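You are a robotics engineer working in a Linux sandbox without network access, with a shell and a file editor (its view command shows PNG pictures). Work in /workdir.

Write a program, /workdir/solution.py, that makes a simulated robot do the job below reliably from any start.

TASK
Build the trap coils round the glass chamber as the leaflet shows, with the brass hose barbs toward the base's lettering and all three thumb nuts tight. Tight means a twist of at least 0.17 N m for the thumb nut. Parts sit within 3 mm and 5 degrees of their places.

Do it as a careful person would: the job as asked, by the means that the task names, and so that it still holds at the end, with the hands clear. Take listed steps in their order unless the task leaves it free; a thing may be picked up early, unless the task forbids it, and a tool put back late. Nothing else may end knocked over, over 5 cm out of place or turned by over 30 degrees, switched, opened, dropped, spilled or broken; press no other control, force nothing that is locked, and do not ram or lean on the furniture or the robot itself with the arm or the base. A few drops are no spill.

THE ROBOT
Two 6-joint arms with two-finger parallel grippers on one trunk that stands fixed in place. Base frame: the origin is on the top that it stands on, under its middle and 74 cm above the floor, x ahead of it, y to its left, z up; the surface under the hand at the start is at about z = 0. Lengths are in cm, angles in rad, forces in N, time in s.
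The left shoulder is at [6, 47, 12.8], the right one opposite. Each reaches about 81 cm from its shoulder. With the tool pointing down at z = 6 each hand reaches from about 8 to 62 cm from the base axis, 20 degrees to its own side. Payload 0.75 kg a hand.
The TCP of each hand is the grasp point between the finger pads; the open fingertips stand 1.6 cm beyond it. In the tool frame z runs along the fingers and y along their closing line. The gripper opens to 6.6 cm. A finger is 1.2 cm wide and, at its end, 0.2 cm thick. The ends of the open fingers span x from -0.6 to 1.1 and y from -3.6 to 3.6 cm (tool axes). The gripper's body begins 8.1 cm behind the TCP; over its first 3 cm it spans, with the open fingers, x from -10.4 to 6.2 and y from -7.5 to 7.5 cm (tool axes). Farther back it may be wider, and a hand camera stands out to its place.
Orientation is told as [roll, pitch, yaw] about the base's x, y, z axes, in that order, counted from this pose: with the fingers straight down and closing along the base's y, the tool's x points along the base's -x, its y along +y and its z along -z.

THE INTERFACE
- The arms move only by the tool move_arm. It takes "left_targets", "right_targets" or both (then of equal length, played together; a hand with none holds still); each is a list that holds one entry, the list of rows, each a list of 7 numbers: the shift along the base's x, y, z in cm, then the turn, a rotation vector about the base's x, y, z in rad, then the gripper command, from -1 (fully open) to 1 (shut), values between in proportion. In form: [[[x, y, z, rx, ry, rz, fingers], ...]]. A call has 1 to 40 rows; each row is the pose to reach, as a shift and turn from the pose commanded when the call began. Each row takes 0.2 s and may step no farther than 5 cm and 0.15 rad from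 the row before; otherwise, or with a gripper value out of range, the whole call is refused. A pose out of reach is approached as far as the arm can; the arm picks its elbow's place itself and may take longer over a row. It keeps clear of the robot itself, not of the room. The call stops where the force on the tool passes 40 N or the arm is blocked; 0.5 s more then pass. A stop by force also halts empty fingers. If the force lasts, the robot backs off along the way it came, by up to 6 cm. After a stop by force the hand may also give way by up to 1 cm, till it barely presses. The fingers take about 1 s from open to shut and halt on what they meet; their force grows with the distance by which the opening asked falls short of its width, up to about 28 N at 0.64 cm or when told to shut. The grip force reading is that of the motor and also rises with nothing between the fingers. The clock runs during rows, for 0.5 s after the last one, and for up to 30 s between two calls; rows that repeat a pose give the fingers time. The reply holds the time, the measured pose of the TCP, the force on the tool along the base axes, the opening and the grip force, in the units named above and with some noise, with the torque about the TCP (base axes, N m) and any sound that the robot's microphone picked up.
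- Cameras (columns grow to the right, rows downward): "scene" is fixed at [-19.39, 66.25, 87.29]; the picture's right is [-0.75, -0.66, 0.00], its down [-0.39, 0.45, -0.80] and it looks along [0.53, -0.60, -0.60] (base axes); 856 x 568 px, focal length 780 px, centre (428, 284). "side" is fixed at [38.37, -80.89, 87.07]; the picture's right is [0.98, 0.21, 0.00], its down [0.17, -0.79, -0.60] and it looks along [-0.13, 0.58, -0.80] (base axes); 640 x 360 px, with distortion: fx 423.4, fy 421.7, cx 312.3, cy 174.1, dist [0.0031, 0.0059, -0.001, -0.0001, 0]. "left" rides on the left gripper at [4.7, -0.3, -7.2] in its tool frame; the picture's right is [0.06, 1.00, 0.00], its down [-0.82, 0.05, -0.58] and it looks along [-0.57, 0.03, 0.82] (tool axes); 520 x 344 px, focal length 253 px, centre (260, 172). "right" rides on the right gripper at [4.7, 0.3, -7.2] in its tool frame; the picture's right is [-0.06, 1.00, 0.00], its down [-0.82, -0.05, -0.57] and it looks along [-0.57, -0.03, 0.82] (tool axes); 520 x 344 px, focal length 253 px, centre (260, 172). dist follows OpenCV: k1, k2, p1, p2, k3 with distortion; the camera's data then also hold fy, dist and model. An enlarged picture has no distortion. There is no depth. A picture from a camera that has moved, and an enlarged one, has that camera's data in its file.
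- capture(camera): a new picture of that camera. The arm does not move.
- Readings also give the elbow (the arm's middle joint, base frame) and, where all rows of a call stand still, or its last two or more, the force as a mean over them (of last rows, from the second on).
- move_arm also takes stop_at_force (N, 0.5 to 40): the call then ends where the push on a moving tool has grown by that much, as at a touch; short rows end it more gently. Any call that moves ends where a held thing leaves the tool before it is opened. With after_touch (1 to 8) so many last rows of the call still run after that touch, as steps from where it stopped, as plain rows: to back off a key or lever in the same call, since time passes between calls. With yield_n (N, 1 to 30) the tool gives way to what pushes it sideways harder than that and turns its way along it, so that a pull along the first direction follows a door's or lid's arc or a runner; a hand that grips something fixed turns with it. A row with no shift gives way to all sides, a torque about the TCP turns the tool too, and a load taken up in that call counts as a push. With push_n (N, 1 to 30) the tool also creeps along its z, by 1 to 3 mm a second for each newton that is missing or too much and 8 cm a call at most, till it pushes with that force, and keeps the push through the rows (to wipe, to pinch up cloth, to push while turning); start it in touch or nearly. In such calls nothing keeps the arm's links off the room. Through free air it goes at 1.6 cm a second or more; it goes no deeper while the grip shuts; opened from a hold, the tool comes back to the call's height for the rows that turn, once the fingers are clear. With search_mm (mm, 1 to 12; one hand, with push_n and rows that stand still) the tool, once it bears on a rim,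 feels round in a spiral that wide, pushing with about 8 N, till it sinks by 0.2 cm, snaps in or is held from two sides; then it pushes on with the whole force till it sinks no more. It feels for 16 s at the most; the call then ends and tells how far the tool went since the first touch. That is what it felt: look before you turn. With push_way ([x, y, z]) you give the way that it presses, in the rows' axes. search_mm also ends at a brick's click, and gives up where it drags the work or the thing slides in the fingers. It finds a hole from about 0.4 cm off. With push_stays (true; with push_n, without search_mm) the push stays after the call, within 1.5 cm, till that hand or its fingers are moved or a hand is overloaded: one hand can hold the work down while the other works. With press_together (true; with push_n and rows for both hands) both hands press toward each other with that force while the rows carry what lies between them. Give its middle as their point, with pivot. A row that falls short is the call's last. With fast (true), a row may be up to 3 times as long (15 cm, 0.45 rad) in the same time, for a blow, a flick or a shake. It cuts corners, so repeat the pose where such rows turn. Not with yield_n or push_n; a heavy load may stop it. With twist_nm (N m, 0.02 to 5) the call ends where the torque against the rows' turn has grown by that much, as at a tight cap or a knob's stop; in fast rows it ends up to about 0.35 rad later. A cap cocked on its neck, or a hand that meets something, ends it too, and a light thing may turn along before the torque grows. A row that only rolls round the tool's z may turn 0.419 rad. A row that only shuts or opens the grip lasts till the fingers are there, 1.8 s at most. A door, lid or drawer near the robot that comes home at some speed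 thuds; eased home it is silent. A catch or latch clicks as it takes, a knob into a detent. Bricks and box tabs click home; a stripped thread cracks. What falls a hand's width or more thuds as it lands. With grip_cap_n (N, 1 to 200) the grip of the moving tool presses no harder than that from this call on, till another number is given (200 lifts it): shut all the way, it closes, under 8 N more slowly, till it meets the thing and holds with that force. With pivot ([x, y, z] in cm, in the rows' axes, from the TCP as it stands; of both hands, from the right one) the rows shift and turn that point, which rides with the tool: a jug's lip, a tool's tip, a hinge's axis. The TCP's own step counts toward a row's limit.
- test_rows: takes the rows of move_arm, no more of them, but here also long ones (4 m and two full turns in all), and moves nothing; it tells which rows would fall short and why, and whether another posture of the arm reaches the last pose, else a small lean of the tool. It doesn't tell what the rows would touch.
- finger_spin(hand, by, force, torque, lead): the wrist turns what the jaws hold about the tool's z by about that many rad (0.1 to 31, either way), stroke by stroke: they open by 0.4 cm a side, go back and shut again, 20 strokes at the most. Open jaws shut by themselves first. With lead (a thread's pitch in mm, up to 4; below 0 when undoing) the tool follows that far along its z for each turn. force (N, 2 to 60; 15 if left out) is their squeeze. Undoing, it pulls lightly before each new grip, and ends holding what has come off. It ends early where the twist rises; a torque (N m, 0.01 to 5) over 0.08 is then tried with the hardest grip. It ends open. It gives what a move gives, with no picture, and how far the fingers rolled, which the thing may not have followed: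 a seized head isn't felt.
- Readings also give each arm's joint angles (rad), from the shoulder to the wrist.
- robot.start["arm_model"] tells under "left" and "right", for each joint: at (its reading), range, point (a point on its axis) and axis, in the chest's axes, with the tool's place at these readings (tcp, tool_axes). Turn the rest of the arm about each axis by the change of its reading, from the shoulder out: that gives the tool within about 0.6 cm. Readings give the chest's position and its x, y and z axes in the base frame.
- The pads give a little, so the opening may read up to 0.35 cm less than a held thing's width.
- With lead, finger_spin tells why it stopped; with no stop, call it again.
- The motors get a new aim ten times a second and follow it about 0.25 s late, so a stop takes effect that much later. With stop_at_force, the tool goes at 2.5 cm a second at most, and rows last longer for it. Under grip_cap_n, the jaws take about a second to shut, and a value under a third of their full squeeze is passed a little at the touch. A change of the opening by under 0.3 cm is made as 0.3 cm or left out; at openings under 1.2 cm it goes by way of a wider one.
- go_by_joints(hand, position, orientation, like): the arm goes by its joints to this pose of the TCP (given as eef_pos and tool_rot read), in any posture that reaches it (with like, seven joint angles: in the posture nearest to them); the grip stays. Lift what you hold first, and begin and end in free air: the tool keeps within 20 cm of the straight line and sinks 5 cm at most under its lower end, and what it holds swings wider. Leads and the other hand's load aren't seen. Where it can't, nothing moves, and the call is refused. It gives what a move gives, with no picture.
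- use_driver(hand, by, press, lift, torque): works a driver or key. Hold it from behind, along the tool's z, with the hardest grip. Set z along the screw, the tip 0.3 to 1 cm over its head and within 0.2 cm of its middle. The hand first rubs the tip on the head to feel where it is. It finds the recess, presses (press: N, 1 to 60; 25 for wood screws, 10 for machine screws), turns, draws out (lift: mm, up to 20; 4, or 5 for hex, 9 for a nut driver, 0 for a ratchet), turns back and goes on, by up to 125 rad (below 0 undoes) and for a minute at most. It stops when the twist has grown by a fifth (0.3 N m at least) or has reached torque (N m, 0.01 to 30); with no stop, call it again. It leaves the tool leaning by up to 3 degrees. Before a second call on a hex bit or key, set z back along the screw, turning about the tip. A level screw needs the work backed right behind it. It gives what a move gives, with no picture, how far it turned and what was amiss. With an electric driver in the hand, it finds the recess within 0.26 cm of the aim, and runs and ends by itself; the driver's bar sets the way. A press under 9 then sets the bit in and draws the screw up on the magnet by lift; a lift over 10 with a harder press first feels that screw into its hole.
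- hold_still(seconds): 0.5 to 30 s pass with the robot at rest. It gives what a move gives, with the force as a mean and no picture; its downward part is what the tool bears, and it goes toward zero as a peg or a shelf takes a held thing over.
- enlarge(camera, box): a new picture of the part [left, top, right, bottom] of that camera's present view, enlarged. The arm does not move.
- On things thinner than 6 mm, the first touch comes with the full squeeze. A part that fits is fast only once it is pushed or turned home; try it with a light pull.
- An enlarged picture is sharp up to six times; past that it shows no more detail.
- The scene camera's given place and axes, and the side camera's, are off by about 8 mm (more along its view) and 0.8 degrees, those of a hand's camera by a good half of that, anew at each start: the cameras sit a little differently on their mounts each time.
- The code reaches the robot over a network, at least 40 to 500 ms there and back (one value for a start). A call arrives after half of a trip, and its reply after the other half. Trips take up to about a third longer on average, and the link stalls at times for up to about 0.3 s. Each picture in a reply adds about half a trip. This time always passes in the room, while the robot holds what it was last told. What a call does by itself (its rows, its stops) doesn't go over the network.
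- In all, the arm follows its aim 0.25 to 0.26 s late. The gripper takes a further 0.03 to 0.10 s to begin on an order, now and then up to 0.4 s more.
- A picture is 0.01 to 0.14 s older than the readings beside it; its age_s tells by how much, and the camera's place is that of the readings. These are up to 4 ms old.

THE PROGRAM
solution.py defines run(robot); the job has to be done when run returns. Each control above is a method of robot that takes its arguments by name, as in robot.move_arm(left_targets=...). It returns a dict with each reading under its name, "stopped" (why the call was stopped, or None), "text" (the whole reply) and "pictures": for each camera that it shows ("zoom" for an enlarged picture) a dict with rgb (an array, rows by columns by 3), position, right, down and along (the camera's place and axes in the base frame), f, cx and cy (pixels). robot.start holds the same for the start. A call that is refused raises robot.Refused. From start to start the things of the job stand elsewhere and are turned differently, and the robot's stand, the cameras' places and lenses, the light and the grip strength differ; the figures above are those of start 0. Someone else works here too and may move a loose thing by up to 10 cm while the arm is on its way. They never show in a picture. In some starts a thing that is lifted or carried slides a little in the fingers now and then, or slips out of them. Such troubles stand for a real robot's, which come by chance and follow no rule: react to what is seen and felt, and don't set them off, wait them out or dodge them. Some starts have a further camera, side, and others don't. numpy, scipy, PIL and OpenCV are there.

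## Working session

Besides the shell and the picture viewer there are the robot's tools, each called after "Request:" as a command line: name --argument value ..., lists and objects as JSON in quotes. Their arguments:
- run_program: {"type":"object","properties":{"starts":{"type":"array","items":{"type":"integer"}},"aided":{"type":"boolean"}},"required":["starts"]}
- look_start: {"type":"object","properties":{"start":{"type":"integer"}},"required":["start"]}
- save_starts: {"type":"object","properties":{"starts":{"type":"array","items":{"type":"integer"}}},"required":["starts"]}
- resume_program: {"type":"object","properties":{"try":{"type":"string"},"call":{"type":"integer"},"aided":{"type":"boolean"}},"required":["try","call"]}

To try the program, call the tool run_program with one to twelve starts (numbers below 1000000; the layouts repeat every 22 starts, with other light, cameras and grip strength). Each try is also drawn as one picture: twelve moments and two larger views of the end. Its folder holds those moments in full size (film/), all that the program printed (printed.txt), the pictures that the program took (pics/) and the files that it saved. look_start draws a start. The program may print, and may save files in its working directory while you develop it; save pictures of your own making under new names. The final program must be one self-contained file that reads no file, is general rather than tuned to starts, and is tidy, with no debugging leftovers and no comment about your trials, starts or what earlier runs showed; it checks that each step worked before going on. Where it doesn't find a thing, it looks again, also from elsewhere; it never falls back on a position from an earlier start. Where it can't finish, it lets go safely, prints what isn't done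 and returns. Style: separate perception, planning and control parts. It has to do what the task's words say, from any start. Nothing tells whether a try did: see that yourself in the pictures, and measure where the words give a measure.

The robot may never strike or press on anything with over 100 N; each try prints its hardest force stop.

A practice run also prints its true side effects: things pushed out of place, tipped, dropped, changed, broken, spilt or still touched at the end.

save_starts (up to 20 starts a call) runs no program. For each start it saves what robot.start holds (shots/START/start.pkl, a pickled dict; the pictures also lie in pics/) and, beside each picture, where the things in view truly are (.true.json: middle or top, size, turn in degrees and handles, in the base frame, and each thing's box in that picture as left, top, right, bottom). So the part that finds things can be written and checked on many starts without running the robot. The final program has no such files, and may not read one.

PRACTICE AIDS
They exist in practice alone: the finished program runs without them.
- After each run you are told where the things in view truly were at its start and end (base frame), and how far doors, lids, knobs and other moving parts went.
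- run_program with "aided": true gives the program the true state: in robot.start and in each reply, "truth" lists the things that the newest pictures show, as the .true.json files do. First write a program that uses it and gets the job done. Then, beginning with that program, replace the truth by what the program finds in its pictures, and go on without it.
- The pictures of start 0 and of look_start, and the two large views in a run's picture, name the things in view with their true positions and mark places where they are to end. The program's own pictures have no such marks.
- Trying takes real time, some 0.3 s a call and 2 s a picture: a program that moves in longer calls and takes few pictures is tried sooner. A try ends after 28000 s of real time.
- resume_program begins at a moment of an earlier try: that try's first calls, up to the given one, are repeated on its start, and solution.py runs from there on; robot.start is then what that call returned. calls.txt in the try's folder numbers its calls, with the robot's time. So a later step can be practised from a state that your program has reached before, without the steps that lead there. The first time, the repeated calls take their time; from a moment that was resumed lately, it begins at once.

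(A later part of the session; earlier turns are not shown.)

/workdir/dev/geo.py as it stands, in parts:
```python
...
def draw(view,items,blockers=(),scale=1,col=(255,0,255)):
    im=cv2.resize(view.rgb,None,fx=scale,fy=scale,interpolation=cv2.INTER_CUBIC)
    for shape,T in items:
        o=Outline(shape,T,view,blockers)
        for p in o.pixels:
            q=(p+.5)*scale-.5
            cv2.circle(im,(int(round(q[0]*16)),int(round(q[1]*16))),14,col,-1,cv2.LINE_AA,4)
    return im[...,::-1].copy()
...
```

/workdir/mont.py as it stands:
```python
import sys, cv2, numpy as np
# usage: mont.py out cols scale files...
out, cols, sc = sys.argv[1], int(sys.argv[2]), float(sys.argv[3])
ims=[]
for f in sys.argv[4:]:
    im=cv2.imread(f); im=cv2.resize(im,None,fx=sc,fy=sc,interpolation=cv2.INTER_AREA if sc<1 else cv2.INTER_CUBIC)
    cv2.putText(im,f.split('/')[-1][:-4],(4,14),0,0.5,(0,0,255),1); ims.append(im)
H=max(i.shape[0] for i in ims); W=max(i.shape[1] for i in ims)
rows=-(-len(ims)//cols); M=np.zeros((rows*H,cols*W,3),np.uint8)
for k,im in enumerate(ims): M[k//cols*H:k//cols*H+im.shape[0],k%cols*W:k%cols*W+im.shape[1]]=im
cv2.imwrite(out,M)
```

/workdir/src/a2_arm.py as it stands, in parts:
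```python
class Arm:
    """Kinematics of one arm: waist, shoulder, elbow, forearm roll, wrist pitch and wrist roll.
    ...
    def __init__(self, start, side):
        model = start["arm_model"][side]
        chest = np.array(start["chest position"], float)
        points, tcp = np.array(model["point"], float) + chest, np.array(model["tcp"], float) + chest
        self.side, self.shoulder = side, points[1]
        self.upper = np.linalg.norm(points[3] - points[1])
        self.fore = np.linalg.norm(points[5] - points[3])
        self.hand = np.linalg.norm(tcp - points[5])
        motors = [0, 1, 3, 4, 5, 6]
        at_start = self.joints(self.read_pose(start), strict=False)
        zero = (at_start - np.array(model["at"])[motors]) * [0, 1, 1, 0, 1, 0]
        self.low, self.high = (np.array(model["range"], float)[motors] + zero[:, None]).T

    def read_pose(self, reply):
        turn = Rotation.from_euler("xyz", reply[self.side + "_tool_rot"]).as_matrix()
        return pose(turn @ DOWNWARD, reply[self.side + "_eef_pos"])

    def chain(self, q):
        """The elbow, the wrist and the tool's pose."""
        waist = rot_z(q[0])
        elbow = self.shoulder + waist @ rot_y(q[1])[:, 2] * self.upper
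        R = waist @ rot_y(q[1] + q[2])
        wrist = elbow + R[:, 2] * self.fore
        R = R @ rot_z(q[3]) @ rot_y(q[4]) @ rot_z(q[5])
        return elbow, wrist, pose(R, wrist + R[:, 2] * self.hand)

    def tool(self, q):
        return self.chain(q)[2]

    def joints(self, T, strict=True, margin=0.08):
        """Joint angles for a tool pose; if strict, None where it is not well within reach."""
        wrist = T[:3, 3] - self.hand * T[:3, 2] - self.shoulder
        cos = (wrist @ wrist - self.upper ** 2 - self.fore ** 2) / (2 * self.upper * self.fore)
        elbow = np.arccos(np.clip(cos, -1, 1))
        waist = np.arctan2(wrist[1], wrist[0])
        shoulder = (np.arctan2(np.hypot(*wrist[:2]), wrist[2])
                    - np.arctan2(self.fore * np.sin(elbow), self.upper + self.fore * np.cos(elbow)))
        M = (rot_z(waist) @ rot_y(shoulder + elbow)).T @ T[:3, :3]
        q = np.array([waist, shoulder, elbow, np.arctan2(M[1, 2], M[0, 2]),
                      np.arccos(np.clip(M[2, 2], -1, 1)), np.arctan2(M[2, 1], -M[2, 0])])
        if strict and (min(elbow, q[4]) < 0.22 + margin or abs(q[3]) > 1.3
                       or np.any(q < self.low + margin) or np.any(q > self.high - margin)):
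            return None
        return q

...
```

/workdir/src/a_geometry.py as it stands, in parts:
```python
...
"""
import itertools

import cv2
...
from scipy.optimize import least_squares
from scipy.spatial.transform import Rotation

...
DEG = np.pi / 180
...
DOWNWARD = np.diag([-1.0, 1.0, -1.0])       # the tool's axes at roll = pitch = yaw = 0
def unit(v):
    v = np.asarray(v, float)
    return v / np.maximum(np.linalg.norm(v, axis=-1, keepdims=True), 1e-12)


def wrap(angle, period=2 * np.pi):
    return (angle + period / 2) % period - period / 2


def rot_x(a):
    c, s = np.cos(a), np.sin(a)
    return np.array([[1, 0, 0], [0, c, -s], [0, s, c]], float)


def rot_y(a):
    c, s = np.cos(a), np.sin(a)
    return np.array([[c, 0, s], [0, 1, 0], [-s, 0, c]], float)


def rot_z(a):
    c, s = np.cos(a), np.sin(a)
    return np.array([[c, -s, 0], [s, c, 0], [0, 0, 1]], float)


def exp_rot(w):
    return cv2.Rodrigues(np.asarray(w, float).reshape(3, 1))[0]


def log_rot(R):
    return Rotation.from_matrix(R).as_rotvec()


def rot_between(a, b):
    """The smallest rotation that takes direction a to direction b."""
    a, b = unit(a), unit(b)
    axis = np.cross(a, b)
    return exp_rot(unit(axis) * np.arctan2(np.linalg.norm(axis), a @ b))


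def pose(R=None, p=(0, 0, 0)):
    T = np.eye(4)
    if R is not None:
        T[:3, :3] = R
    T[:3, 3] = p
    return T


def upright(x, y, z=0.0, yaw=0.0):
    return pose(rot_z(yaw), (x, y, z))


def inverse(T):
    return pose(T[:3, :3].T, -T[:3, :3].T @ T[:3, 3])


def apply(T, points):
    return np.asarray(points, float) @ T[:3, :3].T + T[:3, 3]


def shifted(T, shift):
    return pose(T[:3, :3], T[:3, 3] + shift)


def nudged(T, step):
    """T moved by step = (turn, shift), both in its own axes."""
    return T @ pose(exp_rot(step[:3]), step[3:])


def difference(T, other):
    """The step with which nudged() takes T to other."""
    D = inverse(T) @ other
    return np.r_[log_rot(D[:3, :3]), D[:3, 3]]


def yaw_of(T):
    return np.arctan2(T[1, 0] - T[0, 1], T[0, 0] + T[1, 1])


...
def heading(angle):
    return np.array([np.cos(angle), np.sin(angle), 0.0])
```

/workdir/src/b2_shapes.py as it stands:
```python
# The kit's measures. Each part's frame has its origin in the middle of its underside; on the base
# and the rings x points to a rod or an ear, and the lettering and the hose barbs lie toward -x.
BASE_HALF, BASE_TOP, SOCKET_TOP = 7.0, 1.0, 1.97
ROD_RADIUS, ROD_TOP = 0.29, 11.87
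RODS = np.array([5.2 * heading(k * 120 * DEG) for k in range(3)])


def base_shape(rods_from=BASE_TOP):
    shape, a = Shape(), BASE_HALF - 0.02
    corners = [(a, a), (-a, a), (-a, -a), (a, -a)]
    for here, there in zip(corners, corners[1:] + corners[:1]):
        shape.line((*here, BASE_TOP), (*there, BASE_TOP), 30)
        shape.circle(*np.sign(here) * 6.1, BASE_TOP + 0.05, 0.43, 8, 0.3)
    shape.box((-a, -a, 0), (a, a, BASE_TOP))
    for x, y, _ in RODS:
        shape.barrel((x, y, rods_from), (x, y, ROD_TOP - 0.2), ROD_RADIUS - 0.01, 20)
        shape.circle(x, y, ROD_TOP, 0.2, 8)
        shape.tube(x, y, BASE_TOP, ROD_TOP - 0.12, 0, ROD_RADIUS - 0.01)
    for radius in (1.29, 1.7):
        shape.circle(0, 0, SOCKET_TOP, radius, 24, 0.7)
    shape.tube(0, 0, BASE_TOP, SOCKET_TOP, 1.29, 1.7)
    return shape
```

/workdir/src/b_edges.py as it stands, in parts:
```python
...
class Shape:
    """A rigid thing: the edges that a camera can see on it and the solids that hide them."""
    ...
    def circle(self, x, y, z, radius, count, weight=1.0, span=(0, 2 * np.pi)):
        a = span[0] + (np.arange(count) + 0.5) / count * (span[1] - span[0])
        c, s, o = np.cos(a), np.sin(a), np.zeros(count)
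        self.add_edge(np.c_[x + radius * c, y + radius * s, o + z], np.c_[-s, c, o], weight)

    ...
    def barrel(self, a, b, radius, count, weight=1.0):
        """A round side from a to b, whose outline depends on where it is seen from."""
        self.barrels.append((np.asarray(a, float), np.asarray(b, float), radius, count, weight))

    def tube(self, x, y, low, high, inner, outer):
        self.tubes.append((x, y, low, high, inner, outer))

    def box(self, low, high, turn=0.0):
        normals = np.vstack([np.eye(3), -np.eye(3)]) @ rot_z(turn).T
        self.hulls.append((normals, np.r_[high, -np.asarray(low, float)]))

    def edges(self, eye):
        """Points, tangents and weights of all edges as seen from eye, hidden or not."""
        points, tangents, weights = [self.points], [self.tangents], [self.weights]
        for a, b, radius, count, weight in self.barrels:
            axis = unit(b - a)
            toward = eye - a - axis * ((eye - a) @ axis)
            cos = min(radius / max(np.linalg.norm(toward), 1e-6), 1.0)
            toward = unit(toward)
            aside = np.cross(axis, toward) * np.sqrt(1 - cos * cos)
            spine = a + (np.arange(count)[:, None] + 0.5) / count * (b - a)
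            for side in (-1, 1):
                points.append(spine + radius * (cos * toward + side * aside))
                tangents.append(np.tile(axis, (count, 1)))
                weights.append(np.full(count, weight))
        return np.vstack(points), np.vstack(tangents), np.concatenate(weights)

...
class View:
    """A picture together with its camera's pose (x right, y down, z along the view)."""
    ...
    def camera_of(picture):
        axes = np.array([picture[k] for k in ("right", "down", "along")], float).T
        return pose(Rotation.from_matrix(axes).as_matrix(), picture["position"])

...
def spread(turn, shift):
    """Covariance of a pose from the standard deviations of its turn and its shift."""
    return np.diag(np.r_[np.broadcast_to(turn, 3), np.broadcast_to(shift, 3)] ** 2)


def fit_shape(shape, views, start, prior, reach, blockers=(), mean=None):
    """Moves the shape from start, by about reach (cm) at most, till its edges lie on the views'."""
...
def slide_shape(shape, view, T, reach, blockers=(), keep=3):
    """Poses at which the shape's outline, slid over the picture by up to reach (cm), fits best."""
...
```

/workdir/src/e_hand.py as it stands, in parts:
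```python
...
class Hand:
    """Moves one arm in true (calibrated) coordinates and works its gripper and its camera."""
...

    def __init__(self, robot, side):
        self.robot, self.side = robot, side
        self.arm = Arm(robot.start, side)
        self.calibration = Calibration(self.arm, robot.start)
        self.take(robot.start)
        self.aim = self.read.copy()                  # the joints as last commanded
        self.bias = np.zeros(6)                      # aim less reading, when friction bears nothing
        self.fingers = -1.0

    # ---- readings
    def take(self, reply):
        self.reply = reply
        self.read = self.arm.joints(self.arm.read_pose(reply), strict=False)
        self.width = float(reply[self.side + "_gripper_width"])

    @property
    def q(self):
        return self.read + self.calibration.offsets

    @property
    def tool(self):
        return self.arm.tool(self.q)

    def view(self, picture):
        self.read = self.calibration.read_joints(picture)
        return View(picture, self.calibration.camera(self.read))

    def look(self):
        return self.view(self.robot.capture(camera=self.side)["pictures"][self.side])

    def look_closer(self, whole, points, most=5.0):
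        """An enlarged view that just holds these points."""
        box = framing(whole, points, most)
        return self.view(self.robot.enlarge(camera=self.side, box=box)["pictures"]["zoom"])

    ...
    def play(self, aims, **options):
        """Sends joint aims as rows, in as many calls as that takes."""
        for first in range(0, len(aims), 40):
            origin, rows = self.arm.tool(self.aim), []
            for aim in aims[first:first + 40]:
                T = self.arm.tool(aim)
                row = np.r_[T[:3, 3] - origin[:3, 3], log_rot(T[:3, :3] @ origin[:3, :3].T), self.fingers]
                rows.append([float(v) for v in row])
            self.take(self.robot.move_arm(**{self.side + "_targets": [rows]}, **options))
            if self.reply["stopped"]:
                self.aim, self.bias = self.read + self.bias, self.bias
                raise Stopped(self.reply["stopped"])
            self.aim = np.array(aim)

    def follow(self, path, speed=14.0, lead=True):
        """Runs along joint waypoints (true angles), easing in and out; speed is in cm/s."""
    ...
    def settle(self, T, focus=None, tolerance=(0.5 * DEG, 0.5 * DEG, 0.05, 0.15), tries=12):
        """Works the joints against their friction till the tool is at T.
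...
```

```bash
cd /workdir; python3 - <<'E'
import re
p='src/a_geometry.py'; s=open(p).read()
s=s.replace("import itertools\n","import copy\nimport itertools\n").replace("from scipy.spatial.transform","from scipy.spatial import ConvexHull\nfrom scipy.spatial.transform")
open(p,'w').write(s)
p='src/a2_arm.py'; s=open(p).read()
s=s.replace("self.side, self.shoulder = side, points[1]","self.side, self.shoulder, self.stand = side, points[1], np.eye(4)")
s=s.replace('''    def read_pose(self, reply):''','''    def standing(self, stand):
        """The same arm, told in a frame in which the robot's base frame has the pose stand."""
        arm = copy.copy(self)
        arm.stand = stand
        return arm

    def read_pose(self, reply):''')
s=s.replace("        return elbow, wrist, pose(R, wrist + R[:, 2] * self.hand)","        return apply(self.stand, elbow), apply(self.stand, wrist), self.stand @ pose(R, wrist + R[:, 2] * self.hand)")
s=s.replace("        wrist = T[:3, 3] - self.hand * T[:3, 2] - self.shoulder","        T = inverse(self.stand) @ T\n        wrist = T[:3, 3] - self.hand * T[:3, 2] - self.shoulder")
open(p,'w').write(s)
p='src/b_edges.py'; s=open(p).read()
s=s.replace('''    def edges(self, eye):''','''    def hull(self, points):
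        planes = np.unique(ConvexHull(points).equations.round(6), axis=0)
        self.hulls.append((planes[:, :3], -planes[:, 3]))

    def edges(self, eye):''')
open(p,'w').write(s)
E
cat >> src/b2_shapes.py <<'E'
def ring_shape(height, barbs):
    shape = Shape()
    for z, weight in ((height, 1.0), (0.0, 0.5)):
        shape.circle(0, 0, z, RING_INNER, 36, weight)
        for k, (x, y, _) in enumerate(RODS):
            ear = k * 120 * DEG
            shape.circle(0, 0, z, RING_OUTER, 20, weight, (ear + 0.11, ear + 120 * DEG - 0.11))
            shape.circle(x, y, z, EAR_RADIUS, 16, weight, (ear - 2.5, ear + 2.5))
    shape.tube(0, 0, 0, height, RING_INNER, RING_OUTER)
    for k, (x, y, _) in enumerate(RODS):
        shape.circle(x, y, height - 0.12, 0.34, 10)
        shape.barrel((x, y, 0), (x, y, height), EAR_RADIUS, 4, 0.6)
        shape.tube(x, y, 0, height, 0.46, EAR_RADIUS)
        shape.tube(x, y, 0, height - 0.12, 0.34, EAR_RADIUS)
        shape.box((4.0, -0.4, 0), (4.6, 0.4, height), k * 120 * DEG)
    for y in (-BARB_ASIDE, BARB_ASIDE) if barbs else ():
        shape.barrel((-4.7, y, 0.5), (-5.8, y, 0.5), 0.28, 4, 0.5)
        shape.box((-5.9, y - 0.25, 0.25), (-4.0, y + 0.25, 0.75))
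    return shape


def spacer_shape():
    shape = Shape()
    shape.circle(0, 0, 3.6, 0.7, 24)
    shape.circle(0, 0, 3.48, 0.34, 16)
    shape.circle(0, 0, 0, 0.7, 24)
    shape.barrel((0, 0, 0), (0, 0, 3.6), 0.7, 18)
    shape.tube(0, 0, 0, 3.6, 0.46, 0.7)
    shape.tube(0, 0, 0, 3.48, 0.34, 0.7)
    return shape


def nut_shape():
    shape = Shape()
    shape.circle(0, 0, 1.3, 1.215, 48)
    shape.circle(0, 0, 0.4, 1.215, 48, 0.7)
    shape.circle(0, 0, 1.3, 0.325, 20)
    shape.barrel((0, 0, 0.4), (0, 0, 1.3), 1.24, 5)
    shape.tube(0, 0, 0.4, 1.3, 0.325, 1.215)
    return shape


def glass_shape():
    shape = Shape()
    shape.circle(0, 0, 7.0, 0.8, 20)
    shape.circle(0, 0, 6.8, 1.0, 20)
    shape.barrel((0, 0, 1.2), (0, 0, 6.8), 1.0, 20, 0.7)
    shape.circle(0, 0, 1.2, 1.245, 24)
    shape.circle(0, 0, 0, 1.245, 24)
    shape.barrel((0, 0, 0), (0, 0, 1.2), 1.245, 6)
    shape.tube(0, 0, 0, 1.2, 0, 1.245)
    shape.tube(0, 0, 1.2, 6.8, 0, 1.0)
    return shape


def finger_shape(opening):
    """Both fingers, in the tool's frame."""
    shape = Shape()
    wedge = [(-0.25, 0.85, 0.2, 1.6), (-1.0, 2.0, 2.45, -4.0)]          # x from, x to, thickness, z
    carriage = [(-1.0, 2.0, 4.0, -3.9), (-1.6, 2.2, 4.0, -8.0)]
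    for side, sections in itertools.product((-1, 1), (wedge, carriage)):
        shape.hull([(x, side * (opening / 2 + y), z) for x0, x1, thick, z in sections
                    for x in (x0, x1) for y in (0, thick)])
    return shape


E
sed -i 's/^RODS = .*/&\nRING_INNER, RING_OUTER, EAR_RADIUS, BARB_ASIDE = 2.2, 4.1, 0.85, 0.9/' src/b2_shapes.py
cat > src/c_calib.py <<'E'
class Calibration:
    """The errors of an arm's joint readings, of its camera's mount and of its stand, worked out
    from sights of the kit's base, whose frame is the one that everything is told in."""

    PRIOR = np.r_[[0.4 * DEG] * 3, [2.5 * DEG] * 3, [0.45 * DEG] * 3, [0.45] * 3,
                  0.5 * DEG, 0.5 * DEG, 2.0 * DEG, 1.6, 1.6, 0.3]

    def __init__(self, arm, start, stand):
        self.arm, self.given_stand = arm, stand
        self.given_mount = inverse(arm.read_pose(start)) @ View.camera_of(start["pictures"][arm.side])
        self.values, self.covariance = np.zeros(18), np.diag(self.PRIOR ** 2)
        self.sights = []

    @property
    def offsets(self):
        return self.values[:6]

    @property
    def mount(self):
        return nudged(self.given_mount, self.values[6:12])

    @property
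    def stand(self):
        return nudged(np.eye(4), self.values[12:]) @ self.given_stand

    def read_joints(self, picture):
        return self.arm.joints(View.camera_of(picture) @ inverse(self.given_mount), strict=False)

    def camera(self, read):
        return self.stand @ self.arm.tool(read + self.offsets) @ self.mount

    def slopes(self, read):
        """How the base, as the camera sees it, moves with each of the values."""
        kept, seen, columns = self.values, inverse(self.camera(read)), []
        for step in np.eye(18) * 1e-5:
            self.values = kept + step
            columns.append(difference(seen, inverse(self.camera(read))) / 1e-5)
        self.values = kept
        return np.array(columns).T

    def doubt(self, read):
        """Covariance of the base's pose, as the camera should see it."""
        slopes = self.slopes(read)
        return slopes @ self.covariance @ slopes.T + spread(0.15 * DEG, 0.06)

    def add(self, read, seen, covariance):
        """Takes in one more sight: the base's pose in the camera's frame at these readings."""
        self.sights.append((read, seen, np.linalg.inv(covariance + spread(0.05 * DEG, 0.02))))
        for _ in range(3 if len(self.sights) < 8 else 1):
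            information = np.diag(self.PRIOR ** -2.0)
            pull = -information @ self.values
            for read, seen, stiffness in self.sights:
                slopes, gap = self.slopes(read), difference(inverse(self.camera(read)), seen)
                weighted = stiffness / (1 + gap @ stiffness @ gap / 30) @ slopes
                information = information + slopes.T @ weighted
                pull = pull + weighted.T @ gap
            self.covariance = np.linalg.inv(information)
            self.values = self.values + self.covariance @ pull


E
python3 - <<'E'
p='/workdir/src/e_hand.py'; s=open(p).read()
s=s.replace('''    def __init__(self, robot, side):
        self.robot, self.side = robot, side
        self.arm = Arm(robot.start, side)
        self.calibration = Calibration(self.arm, robot.start)''','''    def __init__(self, robot, side, stand):
        self.robot, self.side = robot, side
        self.nominal = Arm(robot.start, side)
        self.calibration = Calibration(self.nominal, robot.start, stand)''')
s=s.replace("self.read = self.arm.joints(self.arm.read_pose(reply), strict=False)","self.read = self.nominal.joints(self.nominal.read_pose(reply), strict=False)")
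s=s.replace('''    @property
    def q(self):''','''    @property
    def arm(self):
        return self.nominal.standing(self.calibration.stand)

    @property
    def q(self):''')
s=s.replace("origin, rows = self.arm.tool(self.aim), []","origin, rows = self.nominal.tool(self.aim), []").replace("T = self.arm.tool(aim)","T = self.nominal.tool(aim)")
open(p,'w').write(s)
E
cat > dev/x.py <<'E'
exec(open('/workdir/dev/geo.py').read())
out=open('out.txt','w'); P=lambda *a:print(*a,file=out,flush=True)
def tp(p,yaw,pitch=0,roll=0): return pose(rot_z(yaw)@rot_y(pitch)@rot_x(roll)@DOWNWARD,p)
B=base_shape()
def go(h,T,speed=14):
    q=h.arm.joints(T); assert q is not None,T
    h.follow([h.q+(q-h.q)*s for s in np.linspace(0,1,12)[1:]],speed)
def linepath(h,T):
    A=h.tool; arm=h.arm; w=log_rot(T[:3,:3]@A[:3,:3].T)
    return [arm.joints(pose(exp_rot(w*s)@A[:3,:3],A[:3,3]+s*(T[:3,3]-A[:3,3])),strict=False) for s in np.linspace(0,1,12)[1:]]
def line(h,T,speed=8): h.follow(linepath(h,T),speed)
def aim_at(h,X,yaw,pitch,dist,roll=0,off=(-.36,0,.93)):
    T=tp((0,0,0),yaw,pitch,roll); return shifted(T,np.array(X)-apply(T,h.calibration.mount[:3,3]+unit(off)*dist))
def fingers(h,grow=.12): return (finger_shape(h.width),h.tool,grow)
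def grip(h,w,n=6):
    h.fingers=float(np.clip(1-2*w/6.6,-1,1)); h.play([h.aim]*n)
def calibrate(h):
    cal=h.calibration
    for yaw,pitch,dist,roll in ((0,0,33,0),(0.7,0,27,0),(1.5,-.2,30,0),(2.4,.1,27,0),(1.5,.25,26,0),(.3,0.1,26,.25),(-.7,0,27,0),(-1.5,0,28,0),(-.4,-.3,28,0),(0,.2,24,0)):
        go(h,aim_at(h,(0,0,3),yaw,pitch,dist,roll))
        w=h.look(); z=h.look_closer(w,B.points); D=cal.doubt(h.read); sd=np.sqrt(np.diag(D))
        reach=min(4.5,3*sd[3:].max()+.2); I=np.eye(4); bl=[fingers(h)]
        f=max([fit_shape(B,[w,z],T,D*4,min(1,reach),bl,mean=I) for _,T in slide_shape(B,w,I,reach,bl)],key=lambda f:f.support)
        d=difference(I,f.T); cal.add(h.read,inverse(z.camera)@f.T,f.covariance*4)
    P('cal',round(f.support,2),int(f.count),'pred err',d[:3]/DEG,d[3:],'off',cal.offsets/DEG,cal.values[9:12],cal.values[12:15]/DEG,cal.values[15:],round(time.process_time(),1))
E
cat > solution.py <<'E'
exec(open('/workdir/dev/x.py').read())
def run(robot):
    h=Hand(robot,'right',upright(-35,18)); calibrate(h)
    grip(h,2.6)
    # underside of the hand, felt with the rod that points away from the others
    def probe(x,y):
        # rod 0 under tool point (x,y); other rods outside
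        yaw=0.0 if x<-2 else np.pi/2*1.0
        best=None
        for yaw in np.arange(-2.2,2.3,.1):
            for k in range(3):
                T=tp((0,0,0),yaw); T=shifted(T,RODS[k]-apply(T,(x,y,0)))
                o=apply(inverse(T),np.delete(RODS,k,0))
                # distance of other rods from footprint
                def dist(p):
                    return min(np.hypot(max(abs(p[0]-.3)-3.0,0),max(abs(p[1])-7.7,0)),np.hypot(max(p[0]-6.5,-11-p[0],0),max(abs(p[1])-3.5,0)))
                sc=min(min(dist(p) for p in o),1.5)-.05*abs(wrap(yaw-(yaw_of(h.tool@pose(DOWNWARD)))))
                if h.arm.joints(shifted(T,(0,0,4))) is not None and (best is None or sc>best[0]): best=(sc,T)
        sc,T=best
        go(h,shifted(T,(0,0,13.8))); line(h,shifted(T,(0,0,8))); h.settle(shifted(T,(0,0,8)),tolerance=(1*DEG,1*DEG,.12,.4),tries=3)
        try: line(h,shifted(T,(0,0,2.9)),3); st=None
        except Stopped as e: st=str(e)
        t=h.tool; r=min(apply(inverse(t),RODS+[0,0,ROD_TOP]),key=lambda r:np.hypot(r[0]-x,r[1]-y))
        P((x,y),round(sc,1),'z',round(t[2,3],2),'rod',r,st,h.reply['right_contact_force'])
        line(h,shifted(pose(t[:3,:3],t[:3,3]*[1,1,0]),(0,0,13.8)))
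    for x,y in [(4.5,.5),(4.5,-.5),(4.5,1.3),(4.5,-1.3),(4.5,2.2),(4.5,-2.2),(3.5,-2),(5.8,0),(-4.5,.5),(-3.6,.5),(-5,2),(-2.8,2.5),(2.8,4),(0,8.3),(0,7.3),(-2,6),(2,6)]:
        probe(x,y)
E
```

```text
(no output)
```

Request:
run_program --starts '[0]'

```text
start 0: the program ran to its end; ended at 254 s after 115 calls; force stops 2, the hardest at 49 N; side effects: none; picture: runs/009_start0/film.png
truly, at the start (base frame, cm): cooling plate middle [16.7, -11.2, 0.5], turned 150.0 degrees; magnet coil middle [38.4, -2.9, 0.9], turned 172.0 degrees; cooling plate middle [16.4, -30.9, 0.5], turned -80.0 degrees; magnet coil middle [45.2, -34.7, 0.9], turned -90.0 degrees; glass trap chamber middle [30.7, -27.0, 3.5], turned -97.0 degrees; spacer middle [41.4, 5.7, 1.8], turned 166.0 degrees; spacer middle [49.5, 6.9, 1.8], turned -164.0 degrees; spacer middle [49.6, -16.7, 1.8], turned 144.0 degrees; thumb nut middle [49.7, -48.7, 0.7], turned 9.0 degrees; thumb nut middle [36.6, -38.2, 0.7], turned 102.0 degrees; thumb nut middle [55.6, -47.1, 0.7], turned 87.0 degrees; heater sleeve middle [35.8, 47.8, 2.9], turned -90.0 degrees; narrow shield tube middle [45.8, 50.3, 4.5], turned -90.0 degrees; wide shield lid middle [28.8, 57.3, 0.8], turned -90.0 degrees; vapour cell middle [27.3, 22.8, 2.5], turned -90.0 degrees; copper solenoid middle [36.8, 21.8, 3.8], turned -90.0 degrees
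truly, at the end (base frame, cm): cooling plate middle [16.7, -11.2, 0.5], turned 150.0 degrees; magnet coil middle [38.4, -2.9, 0.9], turned 172.0 degrees; cooling plate middle [16.4, -30.9, 0.5], turned -80.0 degrees; magnet coil middle [45.2, -34.7, 0.9], turned -90.0 degrees; glass trap chamber middle [32.2, -27.3, 3.5], turned -22.0 degrees; spacer middle [41.4, 5.7, 1.8], turned 166.0 degrees; spacer middle [49.5, 6.9, 1.8], turned -164.0 degrees; spacer middle [49.6, -16.7, 1.8], turned 144.0 degrees; thumb nut middle [49.7, -48.7, 0.7], turned 9.0 degrees; thumb nut middle [36.6, -38.2, 0.7], turned 102.0 degrees; thumb nut middle [55.6, -47.1, 0.7], turned 87.0 degrees; leaflet middle [62.5, -18.0, 13.3], turned -90.0 degrees; heater sleeve middle [35.8, 47.8, 2.9], turned -90.0 degrees; narrow shield tube middle [45.8, 50.3, 4.5], turned -90.0 degrees; wide shield lid middle [28.8, 57.3, 0.8], turned -90.0 degrees; vapour cell middle [27.3, 22.8, 2.5], turned -90.0 degrees
```

```bash
cd /workdir; cat runs/009_start0/out.txt
```

```text
cal 0.88 573 pred err [ 0.01  0.01 -0.04] [ 0.01 -0.01 -0.03] off [ 0.   -0.37 -0.34  2.03 -2.04 -1.2 ] [ 0.46 -0.48 -0.22] [ 0.26  0.6  -0.53] [-0.55  0.26 -0.05] 1.9
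(4.5, 0.5) 1.5 z 4.18 rod [ 4.28  0.56 -7.7 ] None [-7.7, -5.6, 14.8]
(4.5, -0.5) 1.5 z 4.22 rod [ 4.37 -0.42 -7.69] None [-4.3, -3.1, 15.9]
(4.5, 1.3) 1.5 z 2.78 rod [ 4.44  1.39 -9.08] None [-0.3, 0.0, -0.5]
(4.5, -1.3) 1.5 z 2.78 rod [ 4.39 -1.18 -9.07] None [-3.5, -2.7, -1.0]
(4.5, 2.2) 1.5 z 2.75 rod [ 4.43  2.31 -9.11] None [-0.4, -0.6, -0.8]
(4.5, -2.2) 1.5 z 2.66 rod [ 4.46 -2.16 -9.19] None [-0.7, -1.0, -1.1]
(3.5, -2) 1.5 z 2.82 rod [ 3.42 -1.94 -9.05] None [-2.0, -0.6, -1.0]
(5.8, 0) 1.5 z 3.56 rod [ 6.32  0.36 -8.37] None [4.2, 1.1, 5.4]
(-4.5, 0.5) 1.5 z 3.41 rod [-4.47  0.4  -8.45] None [-1.8, -1.8, 0.1]
(-3.6, 0.5) 1.5 z 3.42 rod [-3.55  0.45 -8.44] None [-3.2, -3.2, -0.4]
(-5, 2) 1.5 z 3.03 rod [-4.91  1.98 -8.83] None [2.4, 1.0, -1.3]
(-2.8, 2.5) 1.5 z 4.73 rod [-3.    2.22 -7.05] stopped in row 14 (right hand): the force on the tool passed its limit at 49 N (the readings are from after the stop); the commanded pose is now the measured one [-1.3, -1.4, -1.0]
(2.8, 4) 1.5 z 2.51 rod [ 2.78  4.19 -9.36] None [-2.9, -2.4, -1.8]
(0, 8.3) 1.5 z 2.82 rod [ 0.03  8.44 -9.06] None [-1.6, -1.3, -0.7]
(0, 7.3) 1.5 z 3.93 rod [-0.01  7.38 -7.86] None [-9.0, -8.2, 18.1]
(-2, 6) 1.5 z 8.17 rod [-1.47  5.78 -3.54] stopped in row 6 (right hand): the force on the tool passed its limit at 40 N (the readings are from after the stop); the commanded pose is now the measured one [-0.3, -0.5, -2.9]
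(2, 6) 1.5 z 2.92 rod [ 2.02  6.18 -8.92] None [-3.5, -1.7, 0.1]
```

```bash
cd /workdir; cat >> dev/x.py <<'E'
SH=dict(plate=ring_shape(1.0,True),coil=ring_shape(1.8,False),spacer=spacer_shape(),nut=nut_shape(),glass=glass_shape())
HT=dict(plate=1,coil=1.8,spacer=3.6,nut=1.3,glass=7)
N=[0]
def save(v,items,bl=()):
    N[0]+=1; cv2.imwrite(f'd{N[0]:03d}.png',draw(v,items,bl))
def corners(kind,T):
    p=SH[kind].edges(np.array([0,0,50.]))[0]; c=p.mean(0); return apply(T,c+(p-c)*1.25)
def locate(h,kind,T,reach):
    w=h.look(); bl=[fingers(h)]; S=SH[kind]; ring=kind in('plate','coil')
    pr=spread([.004,.004,.08 if ring else .001],[1,1,.04])
    c=slide_shape(S,w,T,reach,bl); c=[upright(*t[:2,3]+(w.camera[:2,3]-t[:2,3])*(0-t[2,3])/(w.camera[2,3]-t[2,3]),0,yaw_of(t)) for _,t in c]
    f=max([fit_shape(S,[w],t,pr,.5,bl) for t in c],key=lambda f:f.support)
    z=h.look_closer(w,corners(kind,f.T),2.5 if kind=='nut' else 4)
    f=fit_shape(S,[w,z],f.T,pr,.25,bl,mean=upright(*f.T[:2,3],0,yaw_of(f.T))); save(z,[(S,f.T)],bl)
    P(' locate',kind,round(f.support,2),f.T[:3,3],'moved',f.T[:2,3]-T[:2,3],round(yaw_of(f.T)/DEG,1))
    return upright(*f.T[:2,3],0,yaw_of(f.T))
def inhand(h,kind,G,reach=.5,extra=()):
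    w=h.look(); S=SH[kind]; ring=kind in('plate','coil'); T=h.tool@G; bl=[fingers(h),*extra]
    z=h.look_closer(w,corners(kind,T),2 if kind=='nut' else 3)
    pr=spread([.06,.06,.06 if ring else .001],[.3,.3,.3])
    f=fit_shape(S,[w,z],T,pr,reach,bl); save(z,[(S,f.T)],bl); d=difference(T,f.T)
    P(' inhand',kind,round(f.support,2),int(f.count),'d',d[:3]/DEG,d[3:],'sd',f.spread[:3]/DEG,f.spread[3:],'inTool',(inverse(h.tool)@f.T)[:3,3],'w',h.width)
    return inverse(h.tool)@f.T,w
def sight(h,w,bl):
    cal=h.calibration; D=cal.doubt(h.read); f=fit_shape(B,[w],np.eye(4),D*9,.4,bl); d=difference(np.eye(4),f.T); save(w,[(B,f.T)],bl)
    P(' sight',round(f.support,2),int(f.count),d[:3]/DEG,d[3:],'tip',apply(f.T,(0,0,ROD_TOP))-[0,0,ROD_TOP]); return f.T
def err(h,G,T):
    d=difference(T,h.tool@G); return f'{d[:3]/DEG} {d[3:]} F{h.reply["right_contact_force"]}'
def ringgrip(az,flip,pitch=0,tipz=.2):
    # tool in the part frame
    yaw=az+(np.pi/2 if flip else -np.pi/2); T=tp((0,0,0),yaw,pitch)
    return shifted(T,3.15*heading(az)+[0,0,tipz]-apply(T,(.15,0,1.6)))
def cylgrip(yaw,pitch,tipz,x=.15):
    T=tp((0,0,0),yaw,pitch); return shifted(T,np.array([0,0,tipz+.6])-apply(T,(x,0,1.0)))
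def over(h,T,z=19):
    a=h.tool
    if a[2,3]<z-1: line(h,shifted(a,(0,0,z-a[2,3])),12)
    go(h,shifted(T,(0,0,max(0,z-T[2,3]))))
    if T[2,3]<z: line(h,T,12)
def pick(h,kind,T,Gt,opening,cap=200):
    grip(h,opening,1)
    over(h,shifted(T@Gt,(0,0,7))); T2=locate(h,kind,T,1.8 if kind in('plate','coil') else 1.4)
    if kind not in('plate','coil'): T2=upright(*T2[:2,3],0,yaw_of(T))
    T=T2; g=T@Gt; up=HT[kind]-(g@[0,0,1.6,1])[2]+.8
    line(h,shifted(g,(0,0,up))); TRACE.clear(); h.settle(shifted(g,(0,0,up)),tolerance=(1*DEG,1*DEG,.07,.3))
    line(h,shifted(g,(0,0,.15)),4); e=err(h,inverse(Gt),T); h.settle(g,tolerance=(1*DEG,1*DEG,.08,.08))
    P(' at grasp',e,'->',err(h,inverse(Gt),T),len(TRACE))
    G=inverse(h.tool)@T
    h.fingers=1.0; h.play([h.aim]*6,grip_cap_n=cap); P(' shut',h.width,h.reply['right_finger_force'],err(h,G,T))
    line(h,shifted(h.tool,(0,0,4)),5); G,_=inhand(h,kind,G)
    return G
def place(h,kind,G,T,entry,opening,stack=(),enter=1.2):
    hov=shifted(T,(0,0,entry+.5-T[2,3])); ring=kind in('plate','coil')
    over(h,shifted(hov@inverse(G),(0,0,1)),max(19,(hov@inverse(G))[2,3]+2) if kind!='glass' else 22)
    G,w=inhand(h,kind,G,.25); sight(h,w,[fingers(h),(SH[kind],h.tool@G,.1),*stack])
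    if not ring:
        R=rot_between((h.tool@G)[:3,2],UP)@(h.tool@G)[:3,:3]; T=pose(R,T[:3,3]); hov=pose(R,hov[:3,3])
    TRACE.clear(); ok=h.settle(hov@inverse(G),G[:3,3],tolerance=(.5*DEG,(.4 if ring else 3)*DEG,.05,.2)); P(' hover',ok,len(TRACE),err(h,G,hov))
    mid=shifted(hov,(0,0,-.5-enter))
    line(h,mid@inverse(G),2); P(' entered',err(h,G,mid))
    if kind=='nut' or (h.tool@G)[2,3]-mid[2,3]>.5: return G
    if mid[2,3]>T[2,3]+.1:
        line(h,T@inverse(G),4); P(' down',err(h,G,T))
    inhand(h,kind,G,.25)
    grip(h,opening,4); line(h,shifted(h.tool,(0,0,4)),4)
    return G
E
cat > solution.py <<'E'
exec(open('/workdir/dev/x.py').read())
def run(robot):
    h=Hand(robot,'right',upright(-35,18)); calibrate(h)
    def at(x,y,yaw=0,back=0): 
        e=heading((yaw+90)*DEG); return upright(x-35-back*e[0],y+18-back*e[1],0,(yaw+90)*DEG)
    st=[]
    def ring(kind,T,z,az,flip,tipz,k=0):
        Gt=ringgrip(az*DEG,flip,0,tipz); G=pick(h,kind,T,Gt,3.4); D=upright(0,0,z,k*120*DEG); place(h,kind,G,D,ROD_TOP,2.7,st); st.append((SH[kind],D,.05))
    def best(kind,T,z,tipz):
        c=[]
        for k in range(1 if kind=='plate' else 3):
          for a in ((60,-60) if kind=='plate' else (60,180,300)):
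            for flip in(0,1):
                az=a+(12 if flip else -12)*(z<3); Gt=ringgrip(az*DEG,flip,0,tipz); D=upright(0,0,z,k*120*DEG)
                o=apply(inverse(D@Gt),RODS); o=o[o[:,0].argmax()]
                if z<3 and abs(o[1])<1.2: az=2*a-az; Gt=ringgrip(az*DEG,flip,0,tipz)
                q1,q2,q3=h.arm.joints(T@Gt),h.arm.joints(D@Gt),h.arm.joints(shifted(T@Gt,(0,0,15)))
                if q1 is not None and q2 is not None and q3 is not None: c.append((abs(q1[5])+abs(q2[5]),az,flip,k))
        _,az,flip,k=min(c); P(kind,az,flip,k); ring(kind,T,z,az,flip,tipz,k)
    best('plate',at(16.7,-11.2,150,.05),1,.2)
    best('coil',at(38.4,-2.9,172,.975),2,.5)
    T=at(30.7,-27,-90); G=pick(h,'glass',T,cylgrip(0,0,5.0),3.6,12); place(h,'glass',G,upright(0,0,1),SOCKET_TOP,3,st,.97); st.append((SH['glass'],upright(0,0,1),.05))
    for (x,y),yaw,pitch,k in(((49.6,-16.7),1.5,0,0),((41.4,5.7),1,-.3,1),((49.5,6.9),.9,-.62,2)):
        T=at(x,y,-90); G=pick(h,'spacer',T,cylgrip(yaw,pitch,1.8),3); D=upright(*RODS[k][:2],3.8); place(h,'spacer',G,D,ROD_TOP,2.4,st); st.append((SH['spacer'],D,.05))
    best('coil',at(45.2,-34.7,-90,.975),7.4,.75)
    best('plate',at(16.4,-30.9,-80,.05),9.2,.2)
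    for (x,y),k in(((36.6,-38.2),2),):
        T=at(x,y,-90); G=pick(h,'nut',T,cylgrip(0,0,.3,0),3.8); D=upright(*RODS[k][:2],10.2); place(h,'nut',G,D,ROD_TOP,3.4,st,.5)
        for i in range(6):
            r=robot.finger_spin(hand='right',by=31,torque=.25,lead=1.0); h.take(r); P(r['text'][:600]); P(h.tool[:3,3]); w=h.look()
E
```

```text
(no output)
```

Request:
run_program --starts '[0]'

```text
start 0: the program crashed; ended at 220 s after 148 calls; force stops 0; side effects: tc cell is still touched; picture: runs/010_start0/film.png
truly, at the start (base frame, cm): cooling plate middle [16.7, -11.2, 0.5], turned 150.0 degrees; magnet coil middle [38.4, -2.9, 0.9], turned 172.0 degrees; cooling plate middle [16.4, -30.9, 0.5], turned -80.0 degrees; magnet coil middle [45.2, -34.7, 0.9], turned -90.0 degrees; glass trap chamber middle [30.7, -27.0, 3.5], turned -97.0 degrees; spacer middle [41.4, 5.7, 1.8], turned 166.0 degrees; spacer middle [49.5, 6.9, 1.8], turned -164.0 degrees; spacer middle [49.6, -16.7, 1.8], turned 144.0 degrees; thumb nut middle [49.7, -48.7, 0.7], turned 9.0 degrees; thumb nut middle [36.6, -38.2, 0.7], turned 102.0 degrees; thumb nut middle [55.6, -47.1, 0.7], turned 87.0 degrees; heater sleeve middle [35.8, 47.8, 2.9], turned -90.0 degrees; narrow shield tube middle [45.8, 50.3, 4.5], turned -90.0 degrees; wide shield lid middle [28.8, 57.3, 0.8], turned -90.0 degrees; vapour cell middle [27.3, 22.8, 2.5], turned -90.0 degrees; copper solenoid middle [36.8, 21.8, 3.8], turned -90.0 degrees
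truly, at the end (base frame, cm): cooling plate middle [34.8, -18.7, 1.5], turned -90.0 degrees; magnet coil middle [34.3, -19.6, 2.9], turned 150.0 degrees; cooling plate middle [16.4, -30.9, 0.5], turned -80.0 degrees; magnet coil middle [45.2, -34.7, 0.9], turned -90.0 degrees; glass trap chamber middle [30.4, -15.6, 17.3], turned -93.0 degrees; spacer middle [41.4, 5.7, 1.8], turned 166.0 degrees; spacer middle [49.5, 6.9, 1.8], turned -164.0 degrees; spacer middle [49.6, -16.7, 1.8], turned 144.0 degrees; thumb nut middle [49.7, -48.7, 0.7], turned 9.0 degrees; thumb nut middle [36.6, -38.2, 0.7], turned 102.0 degrees; thumb nut middle [55.6, -47.1, 0.7], turned 87.0 degrees; heater sleeve middle [35.8, 47.8, 2.9], turned -90.0 degrees; narrow shield tube middle [45.8, 50.3, 4.5], turned -90.0 degrees; wide shield lid middle [28.8, 57.3, 0.8], turned -90.0 degrees; leaflet middle [62.5, -18.0, 13.3], turned -90.0 degrees; vapour cell middle [27.3, 22.8, 2.5], turned -90.0 degrees
Traceback (most recent call last):
  File "solution.py", line 22, in run
    T=at(30.7,-27,-90); G=pick(h,'glass',T,cylgrip(0,0,5.0),3.6,12); place(h,'glass',G,upright(0,0,1),SOCKET_TOP,3,st,.97); st.append((SH['glass'],upright(0,0,1),.05))
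                                                                     ~~~~~^^^^^^^^^^^^^^^^^^^^^^^^^^^^^^^^^^^^^^^^^^^^^^^^
  File "<string>", line 79, in place
  File "<string>", line 64, in over
  File "<string>", line 11, in line
  File "/workdir/src/e_hand.py", line 87, in follow
    self.play(list(aims) + [aims[-1], rest])
    ~~~~~~~~~^^^^^^^^^^^^^^^^^^^^^^^^^^^^^^^
  File "/workdir/src/e_hand.py", line 62, in play
    self.take(self.robot.move_arm(**{self.side + "_targets": [rows]}, **options))
              ~~~~~~~~~~~~~~~~~~~^^^^^^^^^^^^^^^^^^^^^^^^^^^^^^^^^^^^^^^^^^^^^^^
Refused: row 1 steps farther than a row can; nothing moved
```

```bash
cd /workdir/runs/010_start0; cat out.txt; python3 ../../mont.py /tmp/a.png 3 1 d00[1-9].png d01[0-2].png
```

```text
cal 0.88 571 pred err [ 0.02  0.02 -0.02] [ 0.01 -0.01 -0.03] off [ 0.   -0.37 -0.33  2.02 -2.05 -1.19] [ 0.46 -0.49 -0.21] [ 0.27  0.6  -0.52] [-0.54  0.26 -0.03] 2.2
plate 72 1 0
 locate plate 0.94 [-18.09   7.56   0.02] moved [0.18 0.71] -120.5
 at grasp [ 0.23 -0.69  0.13] [ 0.48 -0.02 -0.01] F[-0.9, -0.8, -1.7] -> [0.17 0.18 0.03] [ 0.06  0.02 -0.01] F[0.5, 0.0, -1.1] 11
 shut 1.8 28.0 [-0.04 -0.11  0.01] [0.03 0.01 0.01] F[0.7, -0.2, -0.4]
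 inhand plate 0.88 279 d [-0.02  0.54  1.32] [0.16 0.06 0.02] sd [0.08 0.16 0.05] [0.   0.   0.01] inTool [0.24 3.08 1.77] w 1.8
 inhand plate 0.85 279 d [-0.12  0.11 -0.03] [-0.   -0.   -0.02] sd [0.09 0.17 0.05] [0.01 0.   0.01] inTool [0.23 3.09 1.79] w 1.8
 sight 0.97 39 [-0.    0.    0.02] [ 0.01  0.02 -0.01] tip [ 0.01  0.03 -0.01]
 hover True 7 [-0.03  0.14  0.25] [-0.04 -0.02  0.14] F[-1.1, -0.7, -2.2]
 entered [0.01 0.11 0.02] [-0.07 -0.04  0.02] F[-2.9, -1.5, -2.8]
 down [ 0.28 -0.46  0.09] [-0.02  0.03  1.8 ] F[-6.1, -5.1, 20.1]
 inhand plate 0.68 278 d [-0.43 -0.62 -0.14] [ 0.02 -0.01 -0.  ] sd [0.11 0.19 0.06] [0.01 0.   0.01] inTool [0.25 3.09 1.8 ] w 1.77
coil 288 0 2
 locate coil 0.87 [ 3.72 16.87 -0.01] moved [0.18 0.81] -98.0
 at grasp [-0.02  0.1   0.11] [0.01 0.12 0.03] F[-0.3, 0.5, -0.6] -> [-0.2   0.28 -0.01] [-0.07  0.03 -0.01] F[0.3, 1.8, -0.2] 8
 shut 1.83 28.6 [-0.11 -0.03 -0.  ] [ 0.02 -0.03  0.  ] F[-2.4, -3.1, 0.5]
 inhand coil 0.74 246 d [ 0.1   0.76 -0.4 ] [ 0.   -0.01 -0.05] sd [0.09 0.16 0.06] [0.01 0.01 0.01] inTool [ 0.2  -3.09  2.14] w 1.83
 inhand coil 0.73 245 d [ 0.18 -0.57 -0.26] [ 0.   -0.01  0.02] sd [0.09 0.16 0.06] [0.01 0.01 0.01] inTool [ 0.2  -3.09  2.12] w 1.83
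 sight 0.94 55 [-0.01  0.02 -0.03] [-0.02  0.02 -0.01] tip [-0.01  0.02 -0.01]
 hover True 8 [-0.39  0.07  0.3 ] [ 0.01 -0.03 -0.01] F[-1.0, -1.3, -5.2]
 entered [-0.06  0.16  0.08] [-0.04 -0.06 -0.07] F[-0.9, -0.1, -3.9]
 down [ 0.08  0.39 -0.  ] [-0.04 -0.02  0.12] F[-2.3, -1.3, -4.9]
 inhand coil 0.61 246 d [0.2  0.19 0.3 ] [ 0.01 -0.   -0.01] sd [0.13 0.22 0.08] [0.01 0.01 0.01] inTool [ 0.21 -3.08  2.14] w 1.83
 locate glass 0.81 [-4.1  -8.25  0.03] moved [0.2  0.75] -0.0
 at grasp [ 0.34 -1.09 -1.08] [ 0.8  -0.19  0.27] F[7.1, -8.5, 3.2] -> [ 0.   -0.57 -1.18] [ 0.62 -0.39  0.12] F[28.5, -13.0, 3.2] 24
 shut 1.89 10.4 [-0.53  1.85  1.56] [-1.28  0.05 -0.14] F[19.7, -14.7, 9.3]
 inhand glass 0.28 185 d [ 2.68 -0.49  0.  ] [ 0.43  0.01 -0.3 ] sd [0.26 0.43 0.06] [0.05 0.02 0.09] inTool [0.35 0.4  7.01] w 1.92
```

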